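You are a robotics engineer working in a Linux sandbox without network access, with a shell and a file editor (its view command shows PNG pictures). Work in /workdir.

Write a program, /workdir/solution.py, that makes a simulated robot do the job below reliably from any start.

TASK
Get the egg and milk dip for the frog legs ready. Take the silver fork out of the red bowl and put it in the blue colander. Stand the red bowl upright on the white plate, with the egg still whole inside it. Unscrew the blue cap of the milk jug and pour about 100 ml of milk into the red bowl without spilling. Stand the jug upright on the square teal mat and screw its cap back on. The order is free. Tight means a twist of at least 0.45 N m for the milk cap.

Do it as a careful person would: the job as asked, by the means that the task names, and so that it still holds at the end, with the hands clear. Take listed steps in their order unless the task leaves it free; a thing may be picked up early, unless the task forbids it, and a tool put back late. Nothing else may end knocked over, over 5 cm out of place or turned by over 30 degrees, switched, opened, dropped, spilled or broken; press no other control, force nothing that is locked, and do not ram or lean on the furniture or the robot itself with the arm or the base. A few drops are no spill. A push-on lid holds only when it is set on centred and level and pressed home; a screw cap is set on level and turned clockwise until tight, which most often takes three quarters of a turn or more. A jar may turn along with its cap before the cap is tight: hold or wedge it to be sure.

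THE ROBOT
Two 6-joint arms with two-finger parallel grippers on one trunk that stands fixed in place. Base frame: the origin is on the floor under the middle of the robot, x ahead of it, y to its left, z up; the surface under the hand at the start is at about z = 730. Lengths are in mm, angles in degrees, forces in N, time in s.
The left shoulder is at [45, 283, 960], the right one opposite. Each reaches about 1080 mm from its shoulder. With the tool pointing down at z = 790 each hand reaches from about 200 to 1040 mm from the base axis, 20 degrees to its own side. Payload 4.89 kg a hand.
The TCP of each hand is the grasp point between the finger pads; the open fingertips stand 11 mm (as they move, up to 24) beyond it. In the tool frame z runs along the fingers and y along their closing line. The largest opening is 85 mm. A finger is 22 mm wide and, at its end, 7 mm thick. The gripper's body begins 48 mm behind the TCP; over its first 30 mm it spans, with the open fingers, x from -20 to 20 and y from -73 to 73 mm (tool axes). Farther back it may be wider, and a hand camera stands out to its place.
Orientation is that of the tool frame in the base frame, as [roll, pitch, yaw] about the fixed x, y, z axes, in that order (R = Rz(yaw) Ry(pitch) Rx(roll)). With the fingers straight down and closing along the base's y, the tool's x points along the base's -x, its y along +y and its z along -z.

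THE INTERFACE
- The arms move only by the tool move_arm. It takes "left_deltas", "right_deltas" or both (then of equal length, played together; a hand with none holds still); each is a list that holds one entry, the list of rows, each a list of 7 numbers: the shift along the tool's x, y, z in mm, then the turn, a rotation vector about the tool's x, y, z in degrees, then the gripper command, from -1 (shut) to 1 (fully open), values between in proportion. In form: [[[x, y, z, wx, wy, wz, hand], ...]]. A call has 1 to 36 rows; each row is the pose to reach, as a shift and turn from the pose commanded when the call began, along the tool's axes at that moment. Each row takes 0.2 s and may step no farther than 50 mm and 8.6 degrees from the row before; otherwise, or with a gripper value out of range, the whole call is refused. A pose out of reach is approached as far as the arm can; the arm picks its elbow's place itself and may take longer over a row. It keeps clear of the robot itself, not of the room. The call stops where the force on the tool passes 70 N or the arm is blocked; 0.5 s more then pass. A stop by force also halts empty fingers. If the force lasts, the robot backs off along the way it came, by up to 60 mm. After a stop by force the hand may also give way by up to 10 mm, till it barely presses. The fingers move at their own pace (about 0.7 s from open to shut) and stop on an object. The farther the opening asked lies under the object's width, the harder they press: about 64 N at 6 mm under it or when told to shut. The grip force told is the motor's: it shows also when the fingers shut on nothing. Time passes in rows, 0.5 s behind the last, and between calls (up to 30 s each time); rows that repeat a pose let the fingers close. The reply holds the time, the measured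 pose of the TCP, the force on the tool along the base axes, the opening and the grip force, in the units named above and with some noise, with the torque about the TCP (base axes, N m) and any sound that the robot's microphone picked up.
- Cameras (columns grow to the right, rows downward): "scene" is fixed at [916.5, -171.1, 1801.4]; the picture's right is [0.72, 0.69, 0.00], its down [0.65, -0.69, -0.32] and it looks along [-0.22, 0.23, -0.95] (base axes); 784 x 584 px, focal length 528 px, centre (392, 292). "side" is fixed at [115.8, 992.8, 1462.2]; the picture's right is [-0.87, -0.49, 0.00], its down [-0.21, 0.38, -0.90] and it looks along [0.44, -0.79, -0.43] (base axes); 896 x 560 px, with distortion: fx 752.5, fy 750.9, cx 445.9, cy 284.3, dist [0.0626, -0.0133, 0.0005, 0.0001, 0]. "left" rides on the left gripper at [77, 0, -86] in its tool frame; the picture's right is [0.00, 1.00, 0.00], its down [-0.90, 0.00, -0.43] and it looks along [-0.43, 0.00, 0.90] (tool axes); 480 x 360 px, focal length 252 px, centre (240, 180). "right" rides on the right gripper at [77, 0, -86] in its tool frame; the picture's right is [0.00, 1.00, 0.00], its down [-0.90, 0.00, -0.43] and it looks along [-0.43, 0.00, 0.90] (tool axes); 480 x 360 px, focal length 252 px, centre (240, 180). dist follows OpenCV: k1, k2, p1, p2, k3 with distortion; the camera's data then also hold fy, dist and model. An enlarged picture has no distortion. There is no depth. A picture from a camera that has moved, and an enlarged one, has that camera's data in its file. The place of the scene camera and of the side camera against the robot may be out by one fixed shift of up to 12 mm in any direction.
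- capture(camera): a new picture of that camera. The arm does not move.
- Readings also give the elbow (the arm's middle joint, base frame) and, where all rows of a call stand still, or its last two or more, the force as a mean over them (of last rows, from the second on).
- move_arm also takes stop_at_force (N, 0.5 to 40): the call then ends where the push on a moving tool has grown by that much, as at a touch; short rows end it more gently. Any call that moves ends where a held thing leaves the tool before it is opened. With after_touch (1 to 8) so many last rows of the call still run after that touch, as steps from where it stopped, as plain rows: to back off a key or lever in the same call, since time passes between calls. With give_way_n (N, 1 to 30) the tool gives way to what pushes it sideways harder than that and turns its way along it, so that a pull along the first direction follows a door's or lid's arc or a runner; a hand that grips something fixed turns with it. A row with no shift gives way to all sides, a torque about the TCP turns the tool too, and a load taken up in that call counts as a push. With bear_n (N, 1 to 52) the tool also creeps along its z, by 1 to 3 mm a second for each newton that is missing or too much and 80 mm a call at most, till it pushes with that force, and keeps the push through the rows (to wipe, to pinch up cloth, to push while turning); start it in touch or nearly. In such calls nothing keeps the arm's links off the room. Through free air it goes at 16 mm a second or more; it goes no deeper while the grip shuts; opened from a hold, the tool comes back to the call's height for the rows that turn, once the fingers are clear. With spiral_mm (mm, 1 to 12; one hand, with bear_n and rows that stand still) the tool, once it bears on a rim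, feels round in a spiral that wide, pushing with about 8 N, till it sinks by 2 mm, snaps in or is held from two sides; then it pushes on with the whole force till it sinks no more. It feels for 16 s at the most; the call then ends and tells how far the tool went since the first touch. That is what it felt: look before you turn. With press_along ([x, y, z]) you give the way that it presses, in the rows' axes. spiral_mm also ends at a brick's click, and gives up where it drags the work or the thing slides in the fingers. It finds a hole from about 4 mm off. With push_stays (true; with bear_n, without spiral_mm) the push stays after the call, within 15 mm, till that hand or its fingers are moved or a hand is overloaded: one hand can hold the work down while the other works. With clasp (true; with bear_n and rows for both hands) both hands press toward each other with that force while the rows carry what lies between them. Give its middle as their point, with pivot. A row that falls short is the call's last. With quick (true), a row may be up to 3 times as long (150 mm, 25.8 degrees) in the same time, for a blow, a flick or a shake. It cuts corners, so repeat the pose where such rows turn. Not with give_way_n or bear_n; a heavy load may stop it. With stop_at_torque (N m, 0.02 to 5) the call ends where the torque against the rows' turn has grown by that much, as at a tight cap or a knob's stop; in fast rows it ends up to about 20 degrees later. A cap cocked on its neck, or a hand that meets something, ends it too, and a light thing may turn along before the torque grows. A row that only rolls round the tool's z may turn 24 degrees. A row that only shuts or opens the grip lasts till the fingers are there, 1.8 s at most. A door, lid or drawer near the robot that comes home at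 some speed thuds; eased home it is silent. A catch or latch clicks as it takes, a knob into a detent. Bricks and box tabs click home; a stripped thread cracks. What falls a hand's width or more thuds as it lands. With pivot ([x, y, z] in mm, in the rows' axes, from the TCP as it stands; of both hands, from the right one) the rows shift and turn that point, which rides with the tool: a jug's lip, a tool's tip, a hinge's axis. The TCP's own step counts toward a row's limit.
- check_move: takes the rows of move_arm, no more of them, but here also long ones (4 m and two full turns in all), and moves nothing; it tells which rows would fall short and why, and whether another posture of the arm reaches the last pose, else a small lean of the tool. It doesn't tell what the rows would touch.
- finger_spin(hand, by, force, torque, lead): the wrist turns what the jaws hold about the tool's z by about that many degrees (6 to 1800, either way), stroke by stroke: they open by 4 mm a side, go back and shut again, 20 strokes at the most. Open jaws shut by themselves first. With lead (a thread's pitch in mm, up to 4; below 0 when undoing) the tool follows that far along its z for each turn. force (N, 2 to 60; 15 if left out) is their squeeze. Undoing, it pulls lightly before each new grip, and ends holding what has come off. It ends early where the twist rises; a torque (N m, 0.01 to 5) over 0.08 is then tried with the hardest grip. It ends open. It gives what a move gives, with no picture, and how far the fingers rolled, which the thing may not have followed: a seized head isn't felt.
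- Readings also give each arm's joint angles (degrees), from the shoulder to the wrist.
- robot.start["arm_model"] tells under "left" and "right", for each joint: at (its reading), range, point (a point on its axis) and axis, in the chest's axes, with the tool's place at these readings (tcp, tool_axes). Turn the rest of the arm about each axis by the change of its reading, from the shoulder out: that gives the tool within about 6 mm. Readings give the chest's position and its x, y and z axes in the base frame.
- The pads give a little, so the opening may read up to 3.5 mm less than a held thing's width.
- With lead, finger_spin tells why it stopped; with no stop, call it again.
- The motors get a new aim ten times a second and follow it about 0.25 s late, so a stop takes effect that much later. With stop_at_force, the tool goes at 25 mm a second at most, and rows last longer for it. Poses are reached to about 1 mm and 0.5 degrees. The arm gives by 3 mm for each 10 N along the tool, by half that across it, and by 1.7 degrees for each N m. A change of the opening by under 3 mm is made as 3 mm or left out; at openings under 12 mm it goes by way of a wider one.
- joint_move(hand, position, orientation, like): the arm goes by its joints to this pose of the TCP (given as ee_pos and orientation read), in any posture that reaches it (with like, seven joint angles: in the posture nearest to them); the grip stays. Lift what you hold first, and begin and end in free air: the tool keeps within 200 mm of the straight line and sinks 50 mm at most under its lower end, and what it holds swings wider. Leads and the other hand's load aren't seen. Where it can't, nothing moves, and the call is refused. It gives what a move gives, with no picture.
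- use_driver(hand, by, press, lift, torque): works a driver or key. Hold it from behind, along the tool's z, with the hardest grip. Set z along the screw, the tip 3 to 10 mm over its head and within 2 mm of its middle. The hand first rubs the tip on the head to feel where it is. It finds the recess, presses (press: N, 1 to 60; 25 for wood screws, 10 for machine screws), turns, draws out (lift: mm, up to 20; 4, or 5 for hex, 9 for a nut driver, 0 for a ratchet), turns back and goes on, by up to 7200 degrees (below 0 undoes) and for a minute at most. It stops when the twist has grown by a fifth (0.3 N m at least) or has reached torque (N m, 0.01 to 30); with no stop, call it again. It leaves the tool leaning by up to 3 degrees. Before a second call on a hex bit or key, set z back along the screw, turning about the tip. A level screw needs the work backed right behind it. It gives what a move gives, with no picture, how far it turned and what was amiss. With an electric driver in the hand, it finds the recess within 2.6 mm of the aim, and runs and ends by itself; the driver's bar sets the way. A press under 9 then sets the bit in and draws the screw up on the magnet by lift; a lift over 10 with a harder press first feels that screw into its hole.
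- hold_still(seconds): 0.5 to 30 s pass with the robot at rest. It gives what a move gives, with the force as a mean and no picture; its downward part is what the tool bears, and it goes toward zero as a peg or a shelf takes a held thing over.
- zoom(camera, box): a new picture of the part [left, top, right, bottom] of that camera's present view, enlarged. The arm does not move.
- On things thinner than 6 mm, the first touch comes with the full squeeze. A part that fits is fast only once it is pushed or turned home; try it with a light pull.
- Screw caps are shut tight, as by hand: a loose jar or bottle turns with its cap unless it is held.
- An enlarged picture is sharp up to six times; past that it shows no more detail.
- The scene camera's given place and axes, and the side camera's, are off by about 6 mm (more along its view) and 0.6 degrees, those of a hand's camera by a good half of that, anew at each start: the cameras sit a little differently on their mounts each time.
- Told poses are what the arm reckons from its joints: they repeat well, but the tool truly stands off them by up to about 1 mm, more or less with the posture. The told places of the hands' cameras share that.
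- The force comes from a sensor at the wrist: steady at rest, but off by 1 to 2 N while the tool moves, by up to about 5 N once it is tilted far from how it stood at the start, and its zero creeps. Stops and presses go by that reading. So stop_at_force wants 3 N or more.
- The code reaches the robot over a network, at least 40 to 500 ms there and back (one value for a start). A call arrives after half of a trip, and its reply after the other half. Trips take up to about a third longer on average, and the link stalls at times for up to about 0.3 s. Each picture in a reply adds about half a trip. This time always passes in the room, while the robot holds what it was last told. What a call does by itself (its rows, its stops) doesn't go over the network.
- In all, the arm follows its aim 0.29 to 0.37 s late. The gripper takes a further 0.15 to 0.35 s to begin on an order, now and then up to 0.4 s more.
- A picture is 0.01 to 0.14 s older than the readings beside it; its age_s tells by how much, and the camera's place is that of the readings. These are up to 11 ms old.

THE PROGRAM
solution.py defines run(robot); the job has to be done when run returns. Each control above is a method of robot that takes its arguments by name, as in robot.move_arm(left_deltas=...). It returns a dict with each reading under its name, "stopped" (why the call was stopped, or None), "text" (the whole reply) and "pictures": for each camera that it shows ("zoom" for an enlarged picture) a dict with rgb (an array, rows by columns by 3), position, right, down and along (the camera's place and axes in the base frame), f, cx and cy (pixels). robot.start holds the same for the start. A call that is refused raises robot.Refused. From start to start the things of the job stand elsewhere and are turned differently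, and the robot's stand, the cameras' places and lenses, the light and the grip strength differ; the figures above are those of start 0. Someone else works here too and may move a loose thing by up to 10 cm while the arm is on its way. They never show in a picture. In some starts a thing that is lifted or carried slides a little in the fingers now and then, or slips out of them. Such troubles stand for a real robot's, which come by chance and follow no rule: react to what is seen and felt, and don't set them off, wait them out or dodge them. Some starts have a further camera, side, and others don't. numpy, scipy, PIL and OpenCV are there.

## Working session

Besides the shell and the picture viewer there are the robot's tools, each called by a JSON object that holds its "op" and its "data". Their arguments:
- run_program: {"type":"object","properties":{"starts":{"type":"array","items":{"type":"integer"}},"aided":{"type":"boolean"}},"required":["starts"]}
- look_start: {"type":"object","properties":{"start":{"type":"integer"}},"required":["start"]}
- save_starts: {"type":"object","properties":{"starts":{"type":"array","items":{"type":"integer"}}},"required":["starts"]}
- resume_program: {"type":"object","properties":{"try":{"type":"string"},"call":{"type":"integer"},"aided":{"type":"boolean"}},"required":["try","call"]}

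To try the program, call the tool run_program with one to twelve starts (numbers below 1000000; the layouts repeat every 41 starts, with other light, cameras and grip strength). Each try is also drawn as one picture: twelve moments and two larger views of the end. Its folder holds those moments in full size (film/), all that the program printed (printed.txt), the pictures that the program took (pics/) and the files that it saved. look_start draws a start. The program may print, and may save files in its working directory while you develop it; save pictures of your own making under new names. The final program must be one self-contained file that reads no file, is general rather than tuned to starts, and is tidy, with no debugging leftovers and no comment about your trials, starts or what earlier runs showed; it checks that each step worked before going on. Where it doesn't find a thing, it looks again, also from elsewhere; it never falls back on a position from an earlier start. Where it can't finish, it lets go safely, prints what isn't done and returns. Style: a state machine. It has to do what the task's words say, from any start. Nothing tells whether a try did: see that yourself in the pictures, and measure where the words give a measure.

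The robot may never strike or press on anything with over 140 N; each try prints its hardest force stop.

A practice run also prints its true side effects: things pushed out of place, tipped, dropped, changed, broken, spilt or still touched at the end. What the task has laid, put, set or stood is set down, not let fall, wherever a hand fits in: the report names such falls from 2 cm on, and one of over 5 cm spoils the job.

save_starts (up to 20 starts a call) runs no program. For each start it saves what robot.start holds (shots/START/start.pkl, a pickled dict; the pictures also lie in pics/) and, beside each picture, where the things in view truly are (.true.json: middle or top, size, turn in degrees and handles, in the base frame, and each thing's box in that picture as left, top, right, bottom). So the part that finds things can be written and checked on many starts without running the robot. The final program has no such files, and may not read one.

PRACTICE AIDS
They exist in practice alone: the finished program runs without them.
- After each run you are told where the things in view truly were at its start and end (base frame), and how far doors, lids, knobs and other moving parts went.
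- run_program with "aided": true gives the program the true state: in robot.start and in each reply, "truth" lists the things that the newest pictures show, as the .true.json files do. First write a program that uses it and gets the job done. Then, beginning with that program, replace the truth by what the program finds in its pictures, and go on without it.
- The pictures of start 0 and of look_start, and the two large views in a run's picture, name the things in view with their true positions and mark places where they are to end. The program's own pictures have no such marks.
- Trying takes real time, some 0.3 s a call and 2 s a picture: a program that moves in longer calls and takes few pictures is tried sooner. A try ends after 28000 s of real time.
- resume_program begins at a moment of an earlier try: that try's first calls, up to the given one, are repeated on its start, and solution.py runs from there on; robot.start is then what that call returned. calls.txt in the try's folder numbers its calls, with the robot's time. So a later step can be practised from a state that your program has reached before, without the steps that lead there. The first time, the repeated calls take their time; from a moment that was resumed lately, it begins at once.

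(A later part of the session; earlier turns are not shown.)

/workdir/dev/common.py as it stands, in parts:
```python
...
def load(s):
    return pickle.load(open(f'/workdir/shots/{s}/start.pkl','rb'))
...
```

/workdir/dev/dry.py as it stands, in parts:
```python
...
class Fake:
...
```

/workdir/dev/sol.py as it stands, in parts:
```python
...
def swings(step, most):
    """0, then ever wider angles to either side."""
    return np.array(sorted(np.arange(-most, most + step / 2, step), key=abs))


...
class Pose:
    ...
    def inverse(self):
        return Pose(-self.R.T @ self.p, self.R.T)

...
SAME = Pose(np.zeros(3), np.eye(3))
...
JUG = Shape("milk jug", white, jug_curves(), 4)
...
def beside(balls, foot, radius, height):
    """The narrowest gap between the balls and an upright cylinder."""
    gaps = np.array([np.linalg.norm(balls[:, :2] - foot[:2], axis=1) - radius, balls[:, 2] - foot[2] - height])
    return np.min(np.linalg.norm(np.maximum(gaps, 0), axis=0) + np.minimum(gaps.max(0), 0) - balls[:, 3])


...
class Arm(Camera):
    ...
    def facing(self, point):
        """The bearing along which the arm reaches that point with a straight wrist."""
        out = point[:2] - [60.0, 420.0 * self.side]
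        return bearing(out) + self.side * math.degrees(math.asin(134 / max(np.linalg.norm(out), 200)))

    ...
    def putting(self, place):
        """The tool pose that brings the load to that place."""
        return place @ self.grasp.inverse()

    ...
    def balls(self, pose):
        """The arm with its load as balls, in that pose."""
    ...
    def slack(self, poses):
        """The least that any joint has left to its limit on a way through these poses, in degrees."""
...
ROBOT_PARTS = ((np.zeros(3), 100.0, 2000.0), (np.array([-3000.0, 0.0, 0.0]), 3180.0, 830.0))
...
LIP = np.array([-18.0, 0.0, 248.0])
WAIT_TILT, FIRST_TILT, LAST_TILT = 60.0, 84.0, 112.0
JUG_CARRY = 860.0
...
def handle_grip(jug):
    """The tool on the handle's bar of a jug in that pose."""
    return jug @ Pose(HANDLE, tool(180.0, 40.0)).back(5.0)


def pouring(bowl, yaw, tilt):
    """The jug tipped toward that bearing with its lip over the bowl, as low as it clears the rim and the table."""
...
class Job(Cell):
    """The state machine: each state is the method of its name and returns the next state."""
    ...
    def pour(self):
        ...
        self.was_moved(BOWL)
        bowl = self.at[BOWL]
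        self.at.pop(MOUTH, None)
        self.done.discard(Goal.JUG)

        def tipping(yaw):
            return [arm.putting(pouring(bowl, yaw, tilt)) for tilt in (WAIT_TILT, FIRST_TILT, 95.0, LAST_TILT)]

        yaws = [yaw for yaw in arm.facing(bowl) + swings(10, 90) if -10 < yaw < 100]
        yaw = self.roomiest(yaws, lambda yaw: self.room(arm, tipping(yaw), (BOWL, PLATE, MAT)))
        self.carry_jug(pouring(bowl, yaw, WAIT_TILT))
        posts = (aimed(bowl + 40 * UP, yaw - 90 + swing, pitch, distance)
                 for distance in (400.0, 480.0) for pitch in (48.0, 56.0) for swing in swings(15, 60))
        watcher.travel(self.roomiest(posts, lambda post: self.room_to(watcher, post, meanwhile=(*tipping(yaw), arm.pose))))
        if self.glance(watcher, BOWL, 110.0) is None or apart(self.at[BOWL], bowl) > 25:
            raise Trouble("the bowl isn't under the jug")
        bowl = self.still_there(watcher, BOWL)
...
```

```bash
cd /workdir/dev; cat src/10_head.py src/20_view.py src/30_shapes.py src/40_parts.py; cat build.py
```

```text
"""Egg and milk dip: bowl onto the plate, fork into the colander, milk into the bowl.

A state machine for the two-armed robot. Lengths are in mm and angles in degrees.
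Things are found by fitting their known shapes to the pictures; the milk is
measured by its level on the bowl's wall.
"""
import math
from collections import Counter
from contextlib import suppress
from dataclasses import dataclass
from enum import Enum, auto

import cv2
import numpy as np
from scipy.optimize import least_squares
from scipy.spatial.transform import Rotation

TABLE = 730.0
WORKTOP = ((150, -750), (1200, 750))
UP = np.array([0.0, 0.0, 1.0])


# ---------------------------------------------------------------- geometry

def unit(v):
    v = np.asarray(v, float)
    return v / np.linalg.norm(v, axis=-1, keepdims=True)


def heading(degrees):
    """Level unit vector (or vectors) at that bearing."""
    a = np.radians(degrees)
    return np.stack([np.cos(a), np.sin(a), np.zeros_like(a)], -1)


def bearing(v):
    return math.degrees(math.atan2(v[1], v[0]))


def wrap(degrees):
    return (degrees + 180.0) % 360.0 - 180.0


def swings(step, most):
    """0, then ever wider angles to either side."""
    return np.array(sorted(np.arange(-most, most + step / 2, step), key=abs))


def apart(a, b):
    """Distance of two points as seen from above."""
    return math.hypot(a[0] - b[0], a[1] - b[1])


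def at_height(p, z):
    return np.array([p[0], p[1], z], float)


def turn(axis, degrees):
    return Rotation.from_rotvec(unit(axis) * math.radians(degrees)).as_matrix()


def tool(yaw, pitch=90.0, roll=0.0):
    """Tool axes: fingers along the bearing yaw, pitch below level; at roll 0 the camera is underneath."""
    return turn(UP, yaw) @ turn([0, 1, 0], pitch - 90) @ np.diag([-1.0, 1, -1]) @ turn(UP, roll)


@dataclass
class Pose:
    p: np.ndarray
    R: np.ndarray

    def __matmul__(self, other):
        if isinstance(other, Pose):
            return Pose(self.p + self.R @ other.p, self.R @ other.R)
        return self.p + np.asarray(other, float) @ self.R.T

    @property
    def yaw(self):
        return bearing(self.R[:, 0])

    def inverse(self):
        return Pose(-self.R.T @ self.p, self.R.T)

    def moved(self, shift):
        return Pose(self.p + shift, self.R)

    def back(self, distance):
        return self.moved(-distance * self.R[:, 2])

    def toward(self, other, t):
        w = Rotation.from_matrix(self.R.T @ other.R).as_rotvec()
        return Pose(self.p + t * (other.p - self.p), self.R @ Rotation.from_rotvec(t * w).as_matrix())

    def gap(self, other):
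        """Distance and angle to another pose."""
        return np.linalg.norm(other.p - self.p), math.degrees(Rotation.from_matrix(self.R.T @ other.R).magnitude())


SAME = Pose(np.zeros(3), np.eye(3))


def slanted(point, yaw, tilt=0.0):
    """A pose whose x points along that bearing and rises by tilt."""
    return Pose(point, turn(UP, yaw) @ turn([0, 1, 0], -tilt))


# ---------------------------------------------------------------- pictures

class View:
    """A picture with its camera."""

    def __init__(self, picture):
        self.rgb = np.asarray(picture["rgb"], np.float32)
        self.height, self.width = self.rgb.shape[:2]
        self.f = float(picture["f"])
        self.centre = np.array([picture["cx"], picture["cy"]], float) - 0.5
        u, _, vt = np.linalg.svd(np.column_stack([picture["right"], picture["down"], picture["along"]]))
        self.pose = Pose(np.array(picture["position"], float), u @ vt)
        self.maps = {}

    def project(self, points):
        local = (np.asarray(points, float) - self.pose.p) @ self.pose.R
        return self.centre + self.f * local[..., :2] / np.maximum(local[..., 2:], 1.0)

    def on_plane(self, pixels, z):
        """Where the rays through these pixels meet the level plane at height z."""
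        xy = (np.asarray(pixels, float) - self.centre) / self.f
        rays = np.concatenate([xy, np.ones_like(xy[..., :1])], -1) @ self.pose.R.T
        return self.pose.p + rays * (z - self.pose.p[2]) / np.minimum(rays[..., 2:], -1e-6)

    def scale(self, point):
        """Pixels per mm at that point."""
        return self.f / max((point - self.pose.p) @ self.pose.R[:, 2], 1.0)

    def shows(self, pixels, margin=0):
        return ((pixels >= margin) & (pixels <= np.array([self.width, self.height]) - 1 - margin)).all(-1)

    def map(self, colour):
        """How much each pixel has of that colour."""
        if colour not in self.maps:
            self.maps[colour] = colour(cv2.GaussianBlur(self.rgb, (0, 0), 0.8)).astype(np.float32)
        return self.maps[colour]

    def sample(self, colour, pixels):
        flat = np.clip(pixels, -9, 9999).astype(np.float32).reshape(-1, pixels.shape[-2], 2)
        values = cv2.remap(self.map(colour), flat, None, cv2.INTER_LINEAR, borderMode=cv2.BORDER_REPLICATE)
        return values.reshape(pixels.shape[:-1] + values.shape[2:])

    def from_above(self, colour, grid):
        """That colour's map at a grid of points in the room, and where the picture covers the grid."""
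        pixels = self.project(grid).astype(np.float32)
        return cv2.remap(self.map(colour), pixels, None, cv2.INTER_LINEAR), self.shows(pixels)


def shares(rgb):
    return np.moveaxis(rgb / (rgb.sum(-1, keepdims=True) + 25), -1, 0)


def red(rgb):
    excess = rgb[..., 0] - rgb[..., 1:].max(-1)
    return np.clip(np.minimum((excess / (rgb.sum(-1) + 25) - 0.1) / 0.22, excess / 100), 0, 1)


def blue(rgb):
    r, _, b = shares(rgb)
    return np.clip((b - r - 0.02) / 0.22, 0, 1)


def deep_blue(rgb):
    _, g, b = shares(rgb)
    return np.clip((b - g - 0.06) / 0.3, 0, 1)


def teal(rgb):
    r, g, b = shares(rgb)
    return np.clip((g - np.maximum(r, b - 0.06) - 0.01) / 0.12, 0, 1)


def white(rgb):
    r, _, b = shares(rgb)
    least = rgb.min(-1)
    return np.clip((least / max(np.percentile(least, 99), 1) - 0.4) / 0.5, 0, 1) * np.clip((0.1 + r - b) / 0.04, 0, 1)


def dark(rgb):
    grey = cv2.morphologyEx(rgb.mean(-1), cv2.MORPH_OPEN, np.ones((5, 5)))
    return np.clip(2.4 - 2.7 * grey / max(np.percentile(grey, 95), 1), 0, 1)


def gaudy(rgb):
    return np.clip((np.ptp(shares(rgb), axis=0) - 0.08) / 0.1, 0, 1)


def milky(rgb):
    return np.clip(rgb[..., 1] / (rgb[..., 0] + 10), 0, 1)


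def plain(rgb):
    return rgb / 255


def level_grid(low, high, z, step):
    x, y = np.meshgrid(np.arange(low[0], high[0], step), np.arange(low[1], high[1], step), indexing="ij")
    return np.stack([x, y, np.full_like(x, z)], -1)


# ---------------------------------------------------------------- finding things by their outline

def rounded(angles, squareness):
    """Radius of a rounded unit square at these angles; at squareness 2 it is a circle."""
    return np.linalg.norm(heading(angles), ord=squareness, axis=-1) ** -1.0


def sections(profile, squareness=2, count=240):
    """Closed level curves through a profile of (radius, height)."""
    angles = np.linspace(0, 360, count, endpoint=False)
    curve = heading(angles) * rounded(angles, squareness)[:, None]
    marks = np.arange(0, len(profile) - 0.9, 0.25)
    radii, heights = (np.interp(marks, range(len(profile)), values) for values in zip(*profile))
    return [r * curve + z * UP for r, z in zip(radii, heights)]


class Shape:
    """An upright thing as level cross-sections round its foot; the first one is what shows best from above."""

    def __init__(self, name, colour, curves, squareness=2):
        self.name, self.colour, self.squareness = name, colour, squareness
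        self.points = np.concatenate(curves)
        self.sides = unit(np.concatenate([np.roll(c, -1, axis=0) - np.roll(c, 1, axis=0) for c in curves]))
        self.radius, _, self.top = self.points[0]

    def outline(self, view, place):
        """Points of the outline in this view, relative to the foot, and their outward normals in the picture."""
        foot, R = place.p, place.R
        spokes = view.project(foot + self.points @ R.T)
        spokes -= spokes.mean(0)
        sector = np.floor(np.arctan2(spokes[:, 1], spokes[:, 0]) * 45 / math.pi)
        order = np.lexsort((np.linalg.norm(spokes, axis=1), sector))
        outermost = order[np.append(np.diff(sector[order]) > 0, True)]
        points, sides = self.points[outermost] @ R.T, self.sides[outermost] @ R.T
        normals = unit(view.project(foot + points + 0.1 * sides) - view.project(foot + points) + 1e-9)[:, ::-1] * [1, -1]
        return points, normals * np.sign(np.sum(normals * spokes[outermost], 1))[:, None]


def jug_curves():
    """The jug with its handle along x: a rounded square with one corner cut away behind the handle's bar."""
    profile = [(19, 248), (19, 227), (28.5, 212), (43, 199), (47, 175), (48.5, 140), (48.5, 120), (48.5, 8)]
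    curves = [curve @ turn(UP, 45).T for curve in sections(profile, 4, 120)]
    for curve in curves:
        curve[:, 0] = np.minimum(curve[:, 0], np.interp(curve[0, 2], (134, 152), (62, 21)))
    return curves + [point + sections([(BAR_RADIUS, 0)], count=24)[0] for point in BAR]


BAR_RADIUS = 7.7
BAR = np.array([[np.interp(h, (135, 155, 190, 200, 208, 215), (48, 51, 50, 46, 40, 28)), 0, h] for h in range(140, 216, 3)])
BOWL = Shape("red bowl", red, sections([(68.5, 76), (68, 66), (66.3, 63), (62, 12.5), (52, 6)]))
COLANDER = Shape("blue colander", blue, sections([(117, 100), (118.5, 92), (107, 87), (95, 41), (79, 23), (61, 5)]))
PLATE = Shape("white plate", white, sections([(99.6, 24)]))
MAT = Shape("teal mat", teal, sections([(62.5, 3)], 24), 24)
FORK = Shape("silver fork", plain, [np.array([[12.0, 8, 0], [-70, 5, 0], [-155, 11, 0], [-155, -11, 0], [-70, -5, 0], [12, -8, 0]])])
JUG = Shape("milk jug", white, jug_curves(), 4)
CAP = Shape("jug's cap", deep_blue, sections([(21.5, 250.5), (21.5, 236)]))
LOOSE_CAP = Shape("fallen cap", deep_blue, sections([(21.5, 14.5), (21.5, 0)]))
MOUTH = Shape("jug's mouth", dark, sections([(16.0, 248)]))


@dataclass
class Sighting:
    foot: np.ndarray
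    yaw: float = 0.0
    score: float = 0.0


def edges(view, colour, pixels, normals, reach):
    """Along each normal, within reach: where the colour falls off (or the plain picture changes) most, and by how much."""
    step = max(0.4, reach / 24)
    offsets = np.arange(-reach - 4 * step, reach + 4.5 * step, step)
    profile = view.sample(colour, pixels[:, None] + normals[:, None] * offsets[:, None])
    fall = profile[:, :-6] - profile[:, 6:]
    if colour is plain:
        fall = 1.5 * np.linalg.norm(fall, axis=-1)
    best = 1 + np.argmax(fall[:, 1:-1] * (1 - 0.3 * (offsets[4:-4] / reach) ** 2), axis=1)
    a, b, c = (fall[np.arange(len(pixels)), best + k] for k in (-1, 0, 1))
    fine = np.clip((c - a) / np.maximum(2 * (2 * b - a - c), 1e-6), -1, 1)
    return offsets[best + 3] + fine * step, np.maximum(b, 0) * view.shows(pixels, 2)


def fit(view, shape, foot, yaw=0.0, reach=12.0):
    """Pulls the shape's outline onto the edges in the picture, from up to reach mm away."""
    foot = np.array(foot, float)
    for share, colour in ((1.0, shape.colour), (0.6, shape.colour), (0.3, shape.colour), (0.15, plain), (0.1, plain)):
        points, normals = shape.outline(view, slanted(foot, yaw))
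        pixels = view.project(foot + points)
        span = max(2.5, reach * share * view.scale(foot + points[0]))
        offset, strength = edges(view, colour, pixels, normals, span)
        ways = [*np.eye(3), np.cross(UP, points) * (shape.squareness > 2) * math.radians(1)]
        slopes = np.column_stack([np.sum((view.project(foot + points + way) - pixels) * normals, 1) for way in ways])
        step = np.zeros(4)
        for _ in range(5):
            weight = np.minimum(strength, 0.4) / (1 + ((offset - slopes @ step) / (0.3 * span)) ** 2)
            step = np.linalg.solve(slopes.T @ (slopes * weight[:, None]) + 0.02 * np.eye(4), slopes.T @ (offset * weight))
        foot, yaw = foot + np.clip(step[:3], -3 * reach, 3 * reach), yaw + step[3]
    near = np.abs(offset - slopes @ step) < max(1.0, 0.02 * shape.radius * view.scale(foot))
    inside = view.sample(shape.colour, pixels - normals * max(2.0, 3.0 * view.scale(foot)))
    return Sighting(foot, yaw, float(np.mean(near * np.minimum(strength / 0.15, 1) * np.minimum(inside / 0.4, 1))))


def grounded(view, shape, seen, heights):
    """The sighting slid along its line of sight into that range of heights; it is void if its size belies that."""
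    top = seen.foot + shape.top * UP
    slid = view.on_plane(view.project(top), np.clip(seen.foot[2], min(heights), max(heights)) + shape.top)
    leeway = 0.05 + 0.7 / (shape.radius * view.scale(top))
    sized = np.linalg.norm(slid - top) < leeway * np.linalg.norm(top - view.pose.p)
    return Sighting(slid - shape.top * UP, seen.yaw, seen.score * sized)


def find(view, shape, heights, near=None, within=170.0):
    """The best match of the shape with its foot at or between these heights, round near or over the whole table."""
    step = shape.radius / 14
    reach = within + shape.radius
    low, high = WORKTOP if near is None else (near[:2] - reach, near[:2] + reach)
    x, y = np.mgrid[-24:25, -24:25] * step
    peaks = []
    for z in heights:
        grid = level_grid(low, high, z + shape.top, step)
        colour, seen = view.from_above(shape.colour, grid)
        for yaw in (np.arange(0.0, 90.0, 15.0) if shape.squareness > 2 else [0.0]):
            size = np.hypot(x, y) / shape.radius / rounded(np.degrees(np.arctan2(y, x)) - yaw, shape.squareness)
            inner, outer = (size > 0.72) & (size < 0.98), (size > 1.02) & (size < 1.2)
            match = cv2.filter2D(colour * seen, -1, inner / inner.sum() - outer / outer.sum(), borderType=cv2.BORDER_CONSTANT)
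            tips = np.argwhere((match == cv2.dilate(match, np.ones((15, 15)))) & (match > 0.12))
            peaks += [(match[i, j], grid[i, j] - shape.top * UP, yaw) for i, j in tips]
    peaks.sort(key=lambda peak: -peak[0])
    found = [grounded(view, shape, fit(view, shape, foot, yaw, max(0.2 * shape.radius, 6)), heights) for _, foot, yaw in peaks[:6]]
    return max(found, key=lambda seen: seen.score, default=Sighting(np.zeros(3)))


def calibrate(views, points, z):
    """A hand camera's mount, from where one point at height z seemed to be from several sides; the point; the misfit."""
    seemed = np.array([view.pose.inverse() @ point for view, point in zip(views, points)])

    def mount(values):
        return Pose(values[:3], Rotation.from_rotvec(values[3:6], degrees=True).as_matrix())

    def misfit(values):
        seen = np.array([(view.pose @ mount(values)).inverse() @ at_height(values[6:], z) for view in views])
        return np.column_stack([(seen / seen[:, 2:] * seemed[:, 2:] - seemed)[:, :2], (seen - seemed)[:, 2] / 3])

    start = np.append(np.zeros(6), np.mean(points, axis=0)[:2])
    spread = np.array([3.0, 3.0, 5.0, 0.35, 0.35, 0.35])
    values = least_squares(lambda v: np.append(misfit(v) / 0.5, v[:6] / spread), start).x
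    return mount(values), at_height(values[6:], z), np.abs(misfit(values)).max()


# ---------------------------------------------------------------- the jug's handle, the fork, the egg and the milk

FORK_TILT = 34.0
HANDLE = np.array([50.0, 0.0, 182.0])


def jug_match(view, jug):
    """How well the picture's edges match the outline of the jug in that pose and the two sides of its handle's bar."""
    scale = view.scale(jug @ (180 * UP))

    def edged(points, normals, full):
        offset, strength = edges(view, plain, view.project(points), normals, 3 * scale)
        return np.minimum(strength / full, 1) / (1 + (offset / scale / 2) ** 2)

    bar = jug @ BAR
    across = BAR_RADIUS * unit(np.cross(np.gradient(bar, axis=0), bar - view.pose.p))
    normals = unit(view.project(bar + across) - view.project(bar))
    sides = np.minimum(edged(bar + across, normals, 0.08), edged(bar - across, normals, 0.08))
    points, normals = JUG.outline(view, jug)
    return edged(jug.p + points, normals, 0.25).mean() + 0.5 * sides.mean()


def handle_bearing(view, foot):
    """Which way the standing jug's handle points; None if that is unclear."""
    yaws = np.arange(-180.0, 180.0, 2.0)
    scores = np.array([jug_match(view, slanted(foot, yaw)) for yaw in yaws])
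    best = yaws[np.argmax(scores)]
    return best if scores.max() > 0.08 + scores[np.abs(wrap(yaws - best)) > 25].max() else None


def jug_in_fingers(view, jug):
    """The pose of the jug that hangs by its handle, seen from the side, in case it has swung or slid in the fingers."""
    changes = [(swing, slide) for swing in swings(1.5, 27) for slide in range(-12, 29, 4)]
    poses = [jug @ slanted(HANDLE, 0.0, swing) @ SAME.moved(-HANDLE - slide * UP) for swing, slide in changes]
    return poses[int(np.argmax([jug_match(view, pose) for pose in poses] - np.abs(changes) @ [0.002, 0.004]))]


def fork_along(view, colour, points, bearings, tilt):
    """Of the lines through these points, the one along which the fork's handle stands out and hides that colour; or None."""
    outward = heading(bearings) * math.cos(math.radians(tilt)) + UP * math.sin(math.radians(tilt))
    marks = np.linspace(-45, 20, 22)
    middle = points[:, None] + outward[:, None] * marks[:, None]
    half = np.interp(marks, (-45, 20), (5.0, 7.0))[:, None] * heading(bearings + 90)[:, None]
    a, b, c, d = (view.sample(plain, view.project(middle + share * half)) for share in (-1.5, -0.5, 0.5, 1.5))
    left, across, right = (np.linalg.norm(step, axis=-1) for step in (a - b, b - c, c - d))
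    contrast = np.clip((np.minimum(left, right) - across) / 0.1, 0, 1)
    scores = np.mean(contrast * (1 - view.sample(colour, view.project(middle))), axis=1)
    if scores.max() < 0.3:
        return None
    best = (scores > 0.85 * scores.max()) & (np.linalg.norm(points - points[np.argmax(scores)], axis=1) < 10)
    return slanted(points[best].mean(0), bearing(outward[best].mean(0)), tilt)


def fork_in_bowl(view, bowl):
    """The fork's pose where it leans on the bowl's rim, with x toward the end of its handle; or None."""
    rim, skew = (grid.ravel() for grid in np.meshgrid(np.arange(0.0, 360.0, 1.0), np.arange(-40.0, 41.0, 2.5)))
    return fork_along(view, red, bowl + 67 * heading(rim) + 79 * UP, rim + skew, FORK_TILT)


def fork_in_colander(view, colander):
    out, rim, skew = (grid.ravel() for grid in np.meshgrid((40.0, 55.0), np.arange(0.0, 360.0, 2.0), np.arange(-45.0, 46.0, 3.0)))
    return fork_along(view, blue, colander + out[:, None] * heading(rim) + 30 * UP, rim + skew, 0.0)


def fork_fallen(before, view):
    """The middle of a bar of the fork's size that shows now and didn't before, with x along it; or None."""
    grid = level_grid(*WORKTOP, TABLE + 30, 3.0)
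    change = np.linalg.norm(view.from_above(plain, grid)[0] - before.from_above(plain, grid)[0], axis=-1)
    offsets = level_grid((-90, -90), (91, 91), 0.0, 3.0)
    matches = []
    for yaw in np.arange(0.0, 180.0, 4.0):
        along, across = np.abs(offsets @ heading(yaw)), np.abs(offsets @ heading(yaw + 90))
        bar, flanks = (along < 85) & (across < 5), (along < 85) & (np.abs(across - 22) < 7)
        match = cv2.filter2D(np.minimum(change / 0.15, 1), -1, bar / bar.sum() - 1.3 * flanks / flanks.sum())
        matches.append((match.max(), slanted(grid[np.unravel_index(np.argmax(match), match.shape)], yaw)))
    score, middle = max(matches, key=lambda entry: entry[0])
    return middle if score > 0.25 else None


def fork_near(view, middle):
    """The middle of the lying fork as a close view shows it, given about where it is; or None."""
    out, aside, skew = (grid.ravel() for grid in np.meshgrid((-50.0, 50.0), np.arange(-40.0, 40.0), np.arange(-12.0, 13.0, 2.0)))
    points = middle @ np.column_stack([out, aside, 0 * out])
    handle = fork_along(view, gaudy, points, middle.yaw + skew + 180 * (out < 0), 0.0)
    return None if handle is None else handle @ SAME.moved([-50.0, 0.0, 0.0])


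def egg_in_bowl(view, bowl):
    """Where the egg lies in the bowl, seen from above before there is milk; or None."""
    grid = level_grid(bowl - 62, bowl + 62, bowl[2] + 27, 2.0)
    pale = (view.from_above(milky, grid)[0] > 0.55) & (np.linalg.norm(grid[..., :2] - bowl[:2], axis=-1) < 60)
    depth = 2.0 * cv2.distanceTransform(pale.astype(np.uint8), cv2.DIST_L2, 3)
    return grid[np.unravel_index(np.argmax(depth), depth.shape)] if depth.max() > 14 else None


def milk_level(view, bowl):
    """How high over the bowl's foot the milk stands on the far wall; 0 where there is no pool."""
    far = heading(bearing(bowl - view.pose.p) + np.arange(-56.0, 57.0, 2.0))[:, None]
    heights = np.arange(45.0, -4.0, -0.2)
    wall = np.interp(heights, (5, 76), (53.5, 64.5))[:, None] * far + heights[:, None] * UP
    pale = view.sample(milky, view.project(bowl + wall))
    rise = pale[:, 10:] - pale[:, :-10]
    pooled = np.minimum.accumulate(cv2.blur(pale, (15, 1))[:, ::-1], axis=1)[:, ::-1][:, 10:] > 0.4
    at = np.argmax(rise * pooled, axis=1)
    levels = np.where((rise * pooled).max(1) > 0.2, heights[at + 5], 0.0)
    return float(np.percentile(levels, 40))
import glob,sys
src=''.join(open(f).read() for f in sorted(glob.glob('/workdir/dev/src/*.py')))
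open('/workdir/dev/sol.py','w').write(src)
if len(sys.argv)>1:
    extra=''.join(open(f).read() for f in sys.argv[1:] if f!='final')
    open('/workdir/solution.py','w').write(src+extra)
```

```bash
cd /workdir/dev; python3 build.py; python3 t41.py 10 2 30; python3 t41.py 11 19 30
```

```text
{'bowl': array([ 857., -220.,  823.]), 'plate': array([360., 152., 730.]), 'mat': array([576.,  60., 730.]), 'col': array([820.,  91., 730.]), 'jug': array([856., 355., 730.]), 'o': array([0., 0., 0.])}
('right', [525.0, 44.0, 919.0], ('trunk', 62))
('right', [539.0, 21.0, 919.0], ('base', 70))
('right', [522.0, 58.0, 919.0], ('trunk', 43))
('right', [551.0, 12.0, 919.0], ('base', 70))
('right', [524.0, 72.0, 919.0], ('trunk', 27))
('right', [564.0, 8.0, 919.0], ('base', 70))
('right', [528.0, 85.0, 919.0], ('trunk', 11))
('right', [578.0, 6.0, 919.0], ('base', 70))
('right', [537.0, 97.0, 919.0], ('trunk', -6))
('right', [592.0, 9.0, 919.0], ('base', 70))
('left', [570.0, 64.0, 1049.0], ('blue colander', -4))
('left', [570.0, 64.0, 1049.0], ('blue colander', 33))
('left', [430.0, 120.0, 1094.0], ('base', 70))
('left', [617.0, 42.0, 1108.0], ('base', 70))
('left', [616.0, 42.0, 1108.0], ('base', 70))
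('right', [533.0, 28.0, 919.0], ('trunk', 22))
('left', [617.0, 43.0, 1109.0], ('base', 70))
('left', [576.0, 59.0, 1077.0], ('base', 70))
('left', [633.0, 37.0, 1091.0], ('base', 70))
('right', [325.0, 114.0, 931.0], ('base', -5))
('right', [318.0, 120.0, 931.0], ('base', -8))
('right', [332.0, 109.0, 931.0], ('trunk', 4))
('right', [313.0, 128.0, 931.0], ('base', -20))
('right', [340.0, 105.0, 931.0], ('trunk', -6))
('right', [310.0, 136.0, 931.0], ('base', -26))
('right', [349.0, 102.0, 931.0], ('trunk', -15))
('right', [307.0, 145.0, 931.0], ('base', -26))
('right', [358.0, 101.0, 931.0], ('trunk', -25))
('right', [307.0, 154.0, 931.0], ('base', -26))
('right', [307.0, 163.0, 931.0], ('base', -22))
{'bowl': array([ 857., -270.,  823.]), 'plate': array([614., 136., 730.]), 'mat': array([402., 285., 730.]), 'col': array([820.,  41., 730.]), 'jug': array([856., 232., 730.]), 'o': array([  0., -50.,   0.])}
('right', [353.0, 263.0, 919.0], ('trunk', -29))
('right', [397.0, 231.0, 919.0], ('trunk', 54))
('right', [349.0, 276.0, 919.0], ('other', -77))
('right', [411.0, 232.0, 919.0], ('trunk', 70))
('right', [348.0, 290.0, 919.0], ('other', -76))
('right', [424.0, 236.0, 919.0], ('base', 70))
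('right', [352.0, 304.0, 919.0], ('trunk', -87))
('right', [436.0, 243.0, 919.0], ('base', 70))
('left', [394.0, 286.0, 1047.0], ('red bowl', 5))
('left', [394.0, 286.0, 1047.0], ('blue colander', 29))
('left', [242.0, 285.0, 1094.0], ('slack', -12, [[0.0, -69.0, 139.0, 102.0, 90.0, 0.0, 68.0], [0.0, -69.0, 139.0, 102.0, 90.0, 0.0, 68.0]]))
('left', [257.0, 352.0, 1094.0], ('slack', -999, [None, None]))
('left', [257.0, 217.0, 1094.0], ('trunk', 43))
('left', [445.0, 283.0, 1108.0], ('base', 70))
('left', [444.0, 283.0, 1108.0], ('base', 70))
('right', [380.0, 233.0, 920.0], ('trunk', 19))
('left', [446.0, 284.0, 1109.0], ('base', 70))
('left', [402.0, 284.0, 1077.0], ('base', 70))
('left', [463.0, 282.0, 1091.0], ('base', 70))
('right', [574.0, 106.0, 930.0], ('slack', -999, [[35.0, 32.0, 71.0, 93.0, 90.0, 0.0, 11.0], None]))
('right', [570.0, 114.0, 930.0], ('slack', -999, [[36.0, 33.0, 70.0, 93.0, 88.0, 11.0, 11.0], None]))
('right', [580.0, 99.0, 930.0], ('slack', -999, [[34.0, 32.0, 71.0, 93.0, 92.0, -10.0, 11.0], None]))
('right', [567.0, 122.0, 930.0], ('slack', -999, [[37.0, 34.0, 69.0, 93.0, 87.0, 22.0, 11.0], None]))
('right', [586.0, 94.0, 930.0], ('slack', -999, [[33.0, 32.0, 71.0, 94.0, 94.0, -21.0, 11.0], None]))
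('right', [565.0, 131.0, 930.0], ('slack', -999, [[38.0, 35.0, 67.0, 93.0, 85.0, 33.0, 10.0], None]))
('right', [594.0, 89.0, 930.0], ('slack', -999, [[33.0, 33.0, 71.0, 95.0, 96.0, -32.0, 11.0], None]))
('right', [566.0, 140.0, 930.0], ('slack', -999, [[39.0, 36.0, 65.0, 94.0, 83.0, 43.0, 10.0], None]))
('right', [602.0, 86.0, 930.0], ('slack', -999, [[32.0, 33.0, 70.0, 96.0, 97.0, -43.0, 11.0], None]))
('right', [611.0, 84.0, 930.0], ('slack', -999, [[31.0, 34.0, 69.0, 97.0, 98.0, -53.0, 11.0], None]))
('right', [620.0, 84.0, 930.0], ('slack', -999, [[31.0, 36.0, 67.0, 98.0, 99.0, -64.0, 10.0], None]))
```

```bash
cd /workdir; ls; ls -d runs/* 2>/dev/null | tail -5; cat dev/dbg.py; for f in $(ls -d */0{21,23,24}*/ 2>/dev/null); do echo $f; done | head
```

```text
dev
pics
runs
shots
solution.py
start0
v
runs/030_start0
runs/030_start3
runs/030_start4
runs/030_start6
runs/030_start8


# ---- practice-only logging
_call = Link.call
_log = open("log.txt", "w")
_n = [0]
def _logged(self, control, **a):
    import inspect
    names = [f.function for f in inspect.stack()[1:7]]
    try:
        r = _call(self, control, **a)
    except Trouble as t:
        _log.write(f"REFUSED {control} {t}\n"); _log.flush(); raise
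    _n[0] += 1
    h = "left" if ("left_deltas" in a or a.get("hand") == "left") else "right" if ("right_deltas" in a or a.get("hand") == "right") else None
    s = f"{_n[0]} t{self.readings.get('time')} {control} {a.get('camera','')} {'<'.join(names)}"
    if h:
        s += f" {h} p{np.round(r[h+'_ee_pos']).astype(int).tolist()} w{r[h+'_grip_width']} g{r[h+'_gripper_force']} F{r[h+'_ft_force']} M{r[h+'_moment']}"
    if r.get("stopped"): s += f" STOP {r['stopped']}"
    for k in r:
        if "sound" in k or "rolled" in k or "heard" in k: s += f" {k}={r[k]}"
    for ln in r.get("text", "").split("\n"):
        if ln and not ln.startswith(("time", "left", "right", "chest", "stopped")) and control not in ("zoom", "capture"): s += " || " + ln
    _log.write(s + "\n"); _log.flush()
    return r
Link.call = _logged
_view = Camera.view
def _viewed(self, picture):
    v = _view(self, picture)
    import pickle
    pickle.dump((dict(picture), v.pose.p, v.pose.R), open(f"v{_n[0]:03d}.pkl", "wb"))
    return v
Camera.view = _viewed
_level = milk_level
_jobs = []
_init = Job.__init__
def _init2(self, robot):
    _init(self, robot); _jobs.append(self)
Job.__init__ = _init2
def milk_level(view, bowl):
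    l = _level(view, bowl)
    j = _jobs[0]
    _log_extra.append(f"{j.link.readings['time']:.1f} tilt {math.degrees(math.acos(j.right.place.R[2, 2])):.1f} level {l:.1f}")
    open("milk.txt", "w").write("\n".join(_log_extra) + "\n")
    return l
_log_extra = []

_glance = Cell.glance
_seen = open("seen.txt", "w")
def _glance2(self, camera, shape, within=25.0):
    before = self.at[shape]
    r = _glance(self, camera, shape, within)
    _seen.write(f"{_n[0]} {camera.name} {shape.name} {before.round(1).tolist()} -> {None if r is None else r.round(1).tolist()} {'' if r is None or apart(r, before) < 12 else 'MOVED %.0f' % apart(r, before)}\n"); _seen.flush()
    return r
Cell.glance = _glance2
_jif = jug_in_fingers
def jug_in_fingers(view, jug):
    import pickle
    pickle.dump((jug.p, jug.R), open(f"jug{_n[0]:03d}.pkl", "wb"))
    r = _jif(view, jug)
    _seen.write(f"{_n[0]} jug in fingers {np.round(r.gap(jug), 1)} {np.round((jug.inverse() @ r).p, 1)}\n"); _seen.flush()
    return r
runs/021_start10/
runs/021_start11/
runs/021_start12/
runs/021_start123/
runs/021_start13/
runs/021_start14/
runs/021_start15/
runs/021_start16/
runs/021_start2/
runs/021_start7/
```

```bash
cd /workdir/runs; for d in 021* 023* 024*; do f=$(find $d -name milk.txt | head -1); [ -n "$f" ] && echo $d $(awk '{if($3>m)m=$3}END{print m}' $f); done | sort -k2 -n | awk '{printf "%s:%s ", $1,$2}'; echo; ls 021_start2 021_start2/film
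```

```text
023_start26:94.1 024_start32:94.1 023_start27:94.4 021_start11:94.5 021_start2:94.5 023_start20:94.8 023_start22:94.9 024_start38:94.9 023_start25:95.0 021_start15:95.1 024_start35:95.1 024_start29:95.3 024_start33:95.6 021_start82:95.8 023_start17:95.8 023_start21:95.8 023_start19:96.3 024_start36:96.3 024_start37:96.3 021_start10:96.4 023_start28:96.4 021_start16:96.5 023_start18:96.7 021_start14:96.8 023_start23:97.0 021_start123:97.1 021_start8:97.3 024_start30:98.1 024_start31:98.2 024_start40:98.5 021_start7:98.7 021_start13:99.6 021_start12:99.7 024_start34:99.7 024_start39:100.1 023_start24:100.5 
021_start2:
calls.txt
film
film.png
jug147.pkl
jug203.pkl
log.txt
milk.txt
pics
printed.txt
scale.png
seen.txt
solution.py
v001.pkl
v002.pkl
v003.pkl
v006.pkl
v009.pkl
v013.pkl
v017.pkl
v021.pkl
v025.pkl
v028.pkl
v031.pkl
v035.pkl
v038.pkl
v041.pkl
v044.pkl
v046.pkl
v047.pkl
v049.pkl
v052.pkl
v053.pkl
v056.pkl
v061.pkl
v066.pkl
v067.pkl
v072.pkl
v077.pkl
v080.pkl
v081.pkl
v085.pkl
v090.pkl
v094.pkl
v101.pkl
v102.pkl
v105.pkl
v106.pkl
v108.pkl
v113.pkl
v116.pkl
v123.pkl
v125.pkl
v126.pkl
v128.pkl
v132.pkl
v134.pkl
v142.pkl
v144.pkl
v147.pkl
v150.pkl
v151.pkl
v152.pkl
v155.pkl
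v157.pkl
v159.pkl
v161.pkl
v163.pkl
v165.pkl
v167.pkl
v169.pkl
v171.pkl
v173.pkl
v175.pkl
v177.pkl
v179.pkl
v181.pkl
v183.pkl
v185.pkl
v187.pkl
v189.pkl
v191.pkl
v193.pkl
v196.pkl
v200.pkl
v203.pkl
v204.pkl
v210.pkl
v212.pkl
v213.pkl
v215.pkl
v220.pkl
v222.pkl
v232.pkl
v236.pkl
v237.pkl
v238.pkl
v239.pkl
v241.pkl
v242.pkl
v244.pkl
v248.pkl
v250.pkl
v272.pkl
v273.pkl
v275.pkl
v288.pkl

021_start2/film:
00_0s.png
01_15s.png
02_38s.png
03_77s.png
04_97s.png
05_135s.png
06_173s.png
07_215s.png
08_269s.png
09_409s.png
10_517s.png
11_613s.png
```

View /workdir/runs/021_start2/film/09_409s.png

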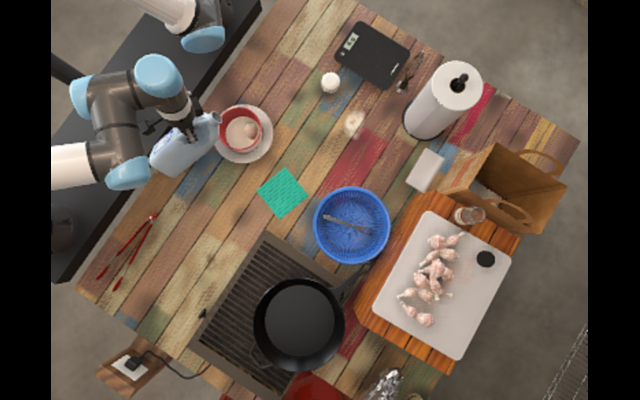

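```bash
cd /workdir/dev; cat > t42.py <<'EOF'
import sol, dry as D
from dry import *
# clearance of the pour against yaw for given plate places
S=load(2); f=Fake(S); j=Job(f); f.job=j; arm=j.right
arm.load=JUG; arm.grasp=handle_grip(SAME).inverse()
for plate in ([360,152],[317,177],[614,136]):
    bowl=np.array([*plate,736.])
    print(plate, 'facing',arm.facing(bowl))
    for yaw in range(-30,131,5):
        out=[]
        for t in (60,84,95,104,112):
            p=arm.putting(pouring(bowl,yaw,t)); b=arm.balls(p)
            out.append((round(max(arm.slack([p]),-99)),round(beside(b,*ROBOT_PARTS[0])),round(beside(b,*ROBOT_PARTS[1]))))
        print(yaw,out)
EOF
python3 t42.py
```

```text
[360, 152] facing 50.35036165337834
-30 [(44, 46, -17), (42, 49, -9), (33, 57, 11), (26, 67, 27), (21, 76, 43)]
-25 [(44, 50, -17), (43, 48, -9), (34, 55, 5), (28, 65, 26), (24, 74, 42)]
-20 [(44, 54, -17), (44, 47, -9), (36, 54, 5), (31, 64, 26), (27, 72, 42)]
-15 [(44, 58, -17), (44, 46, -9), (38, 52, 5), (33, 62, 26), (30, 69, 42)]
-10 [(44, 62, -21), (44, 44, -11), (40, 50, 5), (36, 60, 26), (33, 67, 42)]
-5 [(44, 67, -26), (44, 43, -14), (43, 47, 5), (39, 57, 26), (37, 64, 41)]
0 [(43, 58, -26), (44, 41, -15), (45, 45, 5), (42, 54, 26), (40, 60, 40)]
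5 [(43, 46, -26), (44, 38, -15), (45, 39, 5), (45, 42, 26), (43, 49, 40)]
10 [(43, 38, -26), (45, 28, -13), (45, 30, 5), (45, 34, 26), (46, 42, 40)]
15 [(43, 30, -26), (45, 24, -10), (45, 28, 5), (46, 32, 26), (44, 41, 40)]
20 [(43, 29, -26), (45, 25, -9), (45, 31, 5), (46, 36, 26), (41, 44, 40)]
25 [(43, 33, -26), (45, 29, -9), (45, 30, 5), (46, 33, 26), (38, 40, 42)]
30 [(43, 39, -20), (45, 25, -9), (45, 28, 6), (46, 31, 26), (36, 38, 42)]
35 [(43, 39, -12), (45, 25, -9), (45, 26, 14), (44, 29, 28), (33, 33, 44)]
40 [(43, 43, -3), (45, 29, -9), (45, 23, 24), (43, 25, 34), (31, 28, 49)]
45 [(43, 53, 8), (45, 28, -9), (46, 20, 26), (41, 21, 44), (30, 22, 56)]
50 [(43, 66, 20), (45, 26, -5), (46, 17, 26), (41, 17, 55), (29, 17, 65)]
55 [(43, 74, 30), (45, 25, 11), (46, 13, 28), (40, 13, 56), (28, 12, 70)]
60 [(43, 78, 34), (45, 24, 29), (46, 10, 37), (40, 10, 62), (27, 6, 70)]
65 [(43, 82, 46), (45, 23, 46), (46, 7, 53), (40, 5, 70), (28, 1, 70)]
70 [(43, 87, 61), (45, 23, 63), (46, 5, 70), (41, 0, 70), (28, -4, 70)]
75 [(43, 92, 70), (45, 22, 70), (46, 2, 70), (42, -5, 70), (30, -9, 70)]
80 [(43, 93, 70), (45, 22, 70), (46, 0, 70), (43, -10, 70), (31, -13, 70)]
85 [(43, 91, 70), (45, 22, 70), (45, -2, 70), (44, -14, 70), (33, -17, 70)]
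90 [(43, 89, 70), (45, 22, 70), (45, -3, 70), (46, -18, 70), (36, -23, 70)]
95 [(43, 87, 70), (45, 22, 70), (45, -4, 70), (46, -21, 70), (38, -29, 70)]
100 [(43, 85, 70), (45, 22, 70), (45, -4, 70), (42, -23, 70), (40, -35, 70)]
105 [(43, 83, 70), (45, 23, 70), (43, -4, 70), (39, -25, 70), (37, -39, 70)]
110 [(43, 81, 70), (45, 23, 70), (41, -3, 70), (36, -25, 70), (33, -41, 70)]
115 [(43, 78, 70), (45, 24, 70), (38, -2, 70), (34, -24, 70), (30, -43, 70)]
120 [(43, 76, 70), (44, 25, 70), (36, 0, 70), (31, -22, 70), (27, -42, 70)]
125 [(43, 73, 70), (43, 25, 70), (34, 2, 70), (28, -20, 70), (24, -40, 70)]
130 [(44, 71, 70), (42, 26, 70), (33, 4, 70), (26, -17, 70), (21, -37, 70)]
[317, 177] facing 54.81115785797011
-30 [(44, 38, -22), (42, 39, -19), (32, 45, 5), (24, 52, 19), (19, 60, 26)]
-25 [(44, 43, -26), (42, 38, -19), (33, 43, 5), (26, 50, 17), (21, 59, 24)]
-20 [(44, 48, -26), (43, 37, -19), (34, 41, 5), (28, 47, 16), (24, 57, 23)]
-15 [(44, 52, -26), (44, 36, -19), (36, 38, 5), (31, 45, 14), (27, 55, 21)]
-10 [(44, 52, -26), (44, 34, -19), (38, 36, 5), (34, 42, 12), (30, 51, 19)]
-5 [(44, 47, -26), (44, 33, -19), (41, 33, 4), (36, 40, 12), (34, 48, 19)]
0 [(44, 44, -26), (44, 31, -19), (43, 30, 2), (39, 37, 12), (37, 44, 18)]
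5 [(44, 38, -26), (45, 29, -19), (45, 27, 2), (42, 34, 12), (40, 39, 19)]
10 [(43, 23, -26), (45, 16, -19), (45, 16, 2), (45, 19, 12), (44, 26, 19)]
15 [(43, 12, -26), (45, 3, -19), (45, 5, 3), (46, 9, 12), (46, 17, 19)]
20 [(43, 5, -26), (45, -3, -19), (45, 0, 5), (46, 4, 12), (42, 13, 19)]
25 [(43, 1, -26), (45, -3, -19), (45, 3, 5), (46, 7, 13), (39, 15, 20)]
30 [(43, 4, -26), (45, 0, -19), (45, 4, 5), (46, 7, 16), (36, 14, 21)]
35 [(43, 13, -26), (45, -1, -19), (45, 1, 5), (44, 3, 20), (34, 10, 25)]
40 [(43, 11, -26), (45, -4, -13), (46, 4, 5), (43, 6, 25), (32, 9, 30)]
45 [(43, 14, -26), (45, 2, -9), (46, 2, 5), (41, 3, 26), (30, 4, 36)]
50 [(43, 24, -22), (45, 13, -9), (46, -2, 8), (40, -1, 27), (28, -2, 40)]
55 [(43, 37, -9), (45, 13, -9), (46, -5, 22), (39, -6, 33), (27, -7, 44)]
60 [(43, 45, 2), (45, 12, -9), (46, -8, 26), (39, -11, 42), (26, -12, 51)]
65 [(43, 49, 15), (45, 11, 5), (46, -10, 26), (39, -16, 52), (26, -17, 60)]
70 [(43, 53, 30), (45, 11, 21), (46, -13, 35), (39, -21, 60), (26, -22, 70)]
75 [(43, 58, 42), (45, 10, 39), (46, -15, 51), (40, -26, 70), (27, -27, 70)]
80 [(43, 63, 58), (45, 10, 55), (46, -17, 68), (41, -30, 70), (28, -32, 70)]
85 [(43, 68, 70), (45, 10, 70), (46, -19, 70), (42, -34, 70), (30, -39, 70)]
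90 [(43, 73, 70), (45, 10, 70), (46, -20, 70), (43, -38, 70), (32, -45, 70)]
95 [(43, 79, 70), (45, 11, 70), (45, -20, 70), (45, -41, 70), (34, -51, 70)]
100 [(43, 85, 70), (45, 11, 70), (45, -20, 70), (45, -42, 70), (37, -56, 70)]
105 [(43, 82, 70), (45, 12, 70), (45, -19, 70), (42, -43, 70), (40, -60, 70)]
110 [(43, 79, 70), (45, 13, 70), (43, -18, 70), (39, -43, 70), (36, -62, 70)]
115 [(43, 76, 70), (45, 14, 70), (40, -16, 70), (36, -41, 70), (33, -63, 70)]
120 [(43, 73, 70), (45, 15, 70), (38, -13, 70), (33, -38, 70), (30, -61, 70)]
125 [(43, 70, 70), (44, 16, 70), (36, -10, 70), (31, -35, 70), (27, -58, 70)]
130 [(44, 67, 70), (43, 17, 70), (34, -7, 70), (28, -30, 70), (24, -53, 70)]
[614, 136] facing 35.2732838379035
-30 [(46, 62, 70), (44, 90, 70), (38, 98, 70), (32, 104, 70), (23, 108, 70)]
-25 [(46, 63, 70), (42, 89, 70), (34, 98, 70), (26, 103, 70), (15, 106, 70)]
-20 [(46, 64, 70), (40, 89, 70), (31, 97, 70), (19, 102, 70), (2, 105, 70)]
-15 [(46, 65, 70), (39, 88, 70), (27, 96, 70), (12, 101, 70), (-99, 300, 209)]
-10 [(46, 66, 70), (37, 88, 70), (22, 95, 70), (2, 99, 70), (-99, 290, 206)]
-5 [(46, 67, 70), (35, 87, 70), (18, 93, 70), (-99, 276, 190), (-99, 284, 206)]
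0 [(46, 69, 70), (33, 86, 70), (14, 92, 70), (-99, 271, 188), (-99, 280, 202)]
5 [(45, 70, 70), (32, 85, 70), (9, 91, 70), (-99, 270, 185), (-99, 279, 200)]
10 [(45, 72, 70), (31, 85, 70), (4, 89, 70), (-99, 272, 185), (-99, 281, 200)]
15 [(45, 73, 70), (29, 84, 70), (-3, 88, 70), (-99, 270, 187), (-99, 277, 201)]
20 [(45, 75, 70), (28, 83, 70), (-99, 267, 182), (-99, 269, 191), (-99, 276, 205)]
25 [(45, 76, 70), (28, 82, 70), (-99, 269, 188), (-99, 272, 196), (-99, 279, 210)]
30 [(45, 78, 70), (27, 81, 70), (-99, 273, 196), (-99, 278, 204), (-99, 284, 217)]
35 [(45, 80, 70), (27, 81, 70), (-99, 280, 206), (-99, 287, 214), (-99, 293, 226)]
40 [(45, 81, 70), (26, 80, 70), (-99, 289, 218), (-99, 299, 225), (-99, 304, 237)]
45 [(45, 83, 70), (26, 79, 70), (-99, 301, 232), (-99, 310, 239), (-99, 318, 250)]
50 [(45, 84, 70), (27, 78, 70), (-99, 316, 247), (-99, 324, 253), (-99, 333, 264)]
55 [(45, 86, 70), (27, 78, 70), (-99, 333, 264), (-99, 339, 270), (-99, 347, 279)]
60 [(45, 87, 70), (28, 76, 70), (-99, 351, 282), (-99, 356, 287), (-99, 363, 296)]
65 [(45, 89, 70), (29, 75, 70), (-99, 371, 300), (-99, 375, 306), (-99, 380, 314)]
70 [(45, 90, 70), (30, 74, 70), (-2, 67, 70), (-99, 394, 323), (-99, 398, 329)]
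75 [(45, 91, 70), (32, 73, 70), (5, 66, 70), (-99, 402, 331), (-99, 407, 333)]
80 [(45, 92, 70), (33, 72, 70), (10, 65, 70), (-99, 407, 336), (-99, 411, 338)]
85 [(45, 93, 70), (35, 71, 70), (15, 63, 70), (-99, 413, 342), (-99, 415, 342)]
90 [(46, 93, 70), (36, 70, 70), (19, 61, 70), (-99, 418, 347), (-99, 420, 346)]
95 [(46, 94, 70), (38, 70, 70), (24, 59, 70), (3, 52, 70), (-99, 424, 351)]
100 [(46, 94, 70), (40, 69, 70), (28, 57, 70), (13, 49, 70), (-99, 429, 355)]
105 [(46, 95, 70), (42, 69, 70), (32, 56, 70), (21, 47, 70), (4, 39, 70)]
110 [(46, 95, 70), (43, 68, 70), (34, 55, 70), (27, 45, 70), (16, 37, 70)]
115 [(46, 96, 70), (42, 68, 70), (32, 55, 70), (25, 45, 70), (20, 36, 70)]
120 [(46, 96, 70), (41, 68, 70), (31, 55, 70), (23, 44, 70), (17, 35, 70)]
125 [(46, 96, 70), (41, 68, 70), (30, 55, 70), (22, 44, 70), (15, 35, 70)]
130 [(46, 96, 70), (41, 68, 70), (30, 55, 70), (21, 43, 70), (14, 33, 70)]
```

```bash
cd /workdir/dev; cp -r src src_bak_0940
python3 - <<'EOF'
p='src/70_job.py'; s=open(p).read()
s=s.replace("WAIT_TILT, FIRST_TILT, LAST_TILT = 60.0, 84.0, 112.0","WAIT_TILT, FIRST_TILT, LAST_TILT = 60.0, 84.0, 106.0")
s=s.replace("arm.facing(bowl) + swings(10, 90) if -10 < yaw < 100]","arm.facing(bowl) + swings(5, 90) if -15 < yaw < 105]")
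open(p,'w').write(s)
EOF
python3 build.py; python3 -m pyflakes sol.py 2>&1 | head; python3 -m pycodestyle --version; awk 'length>120{print FILENAME":"FNR": "length}' src/*.py | wc -l
(time python3 dry.py s10 mv) > /tmp/d10.txt 2>&1 &
(time python3 dry.py s11 mv) > /tmp/d11.txt 2>&1; wait; cat /tmp/d10.txt /tmp/d11.txt
```

```text
python3.13: No module named pyflakes
24
seed 10 start 32 jug [1019.  130.  730.] 114 252 {} ['TAKE_JUG: no pose leaves the arm room', 'TAKE_JUG: no pose leaves the arm room', 'TAKE_JUG: no pose leaves the arm room', 'TAKE_JUG: no pose leaves the arm room', 'TAKE_JUG: no pose leaves the arm room', 'Not done: the jug on the mat, the milk in the bowl, the cap tight again']

real	3m15.244s
user	2m44.115s
sys	0m0.265s
seed 11 start 8 jug [907. 230. 730.] 262 492 {'towel': (1, 'TAKE_JUG', 'left')} []
seed 11 start 28 jug [1047.  217.  730.] 114 254 {} ['TAKE_JUG: no pose leaves the arm room', 'TAKE_JUG: no pose leaves the arm room', 'TAKE_JUG: no pose leaves the arm room', 'TAKE_JUG: no pose leaves the arm room', 'TAKE_JUG: no pose leaves the arm room', 'Not done: the jug on the mat, the milk in the bowl, the cap tight again']

real	3m28.141s
user	2m47.019s
sys	0m0.275s
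python3.13: No module named pycodestyle
```

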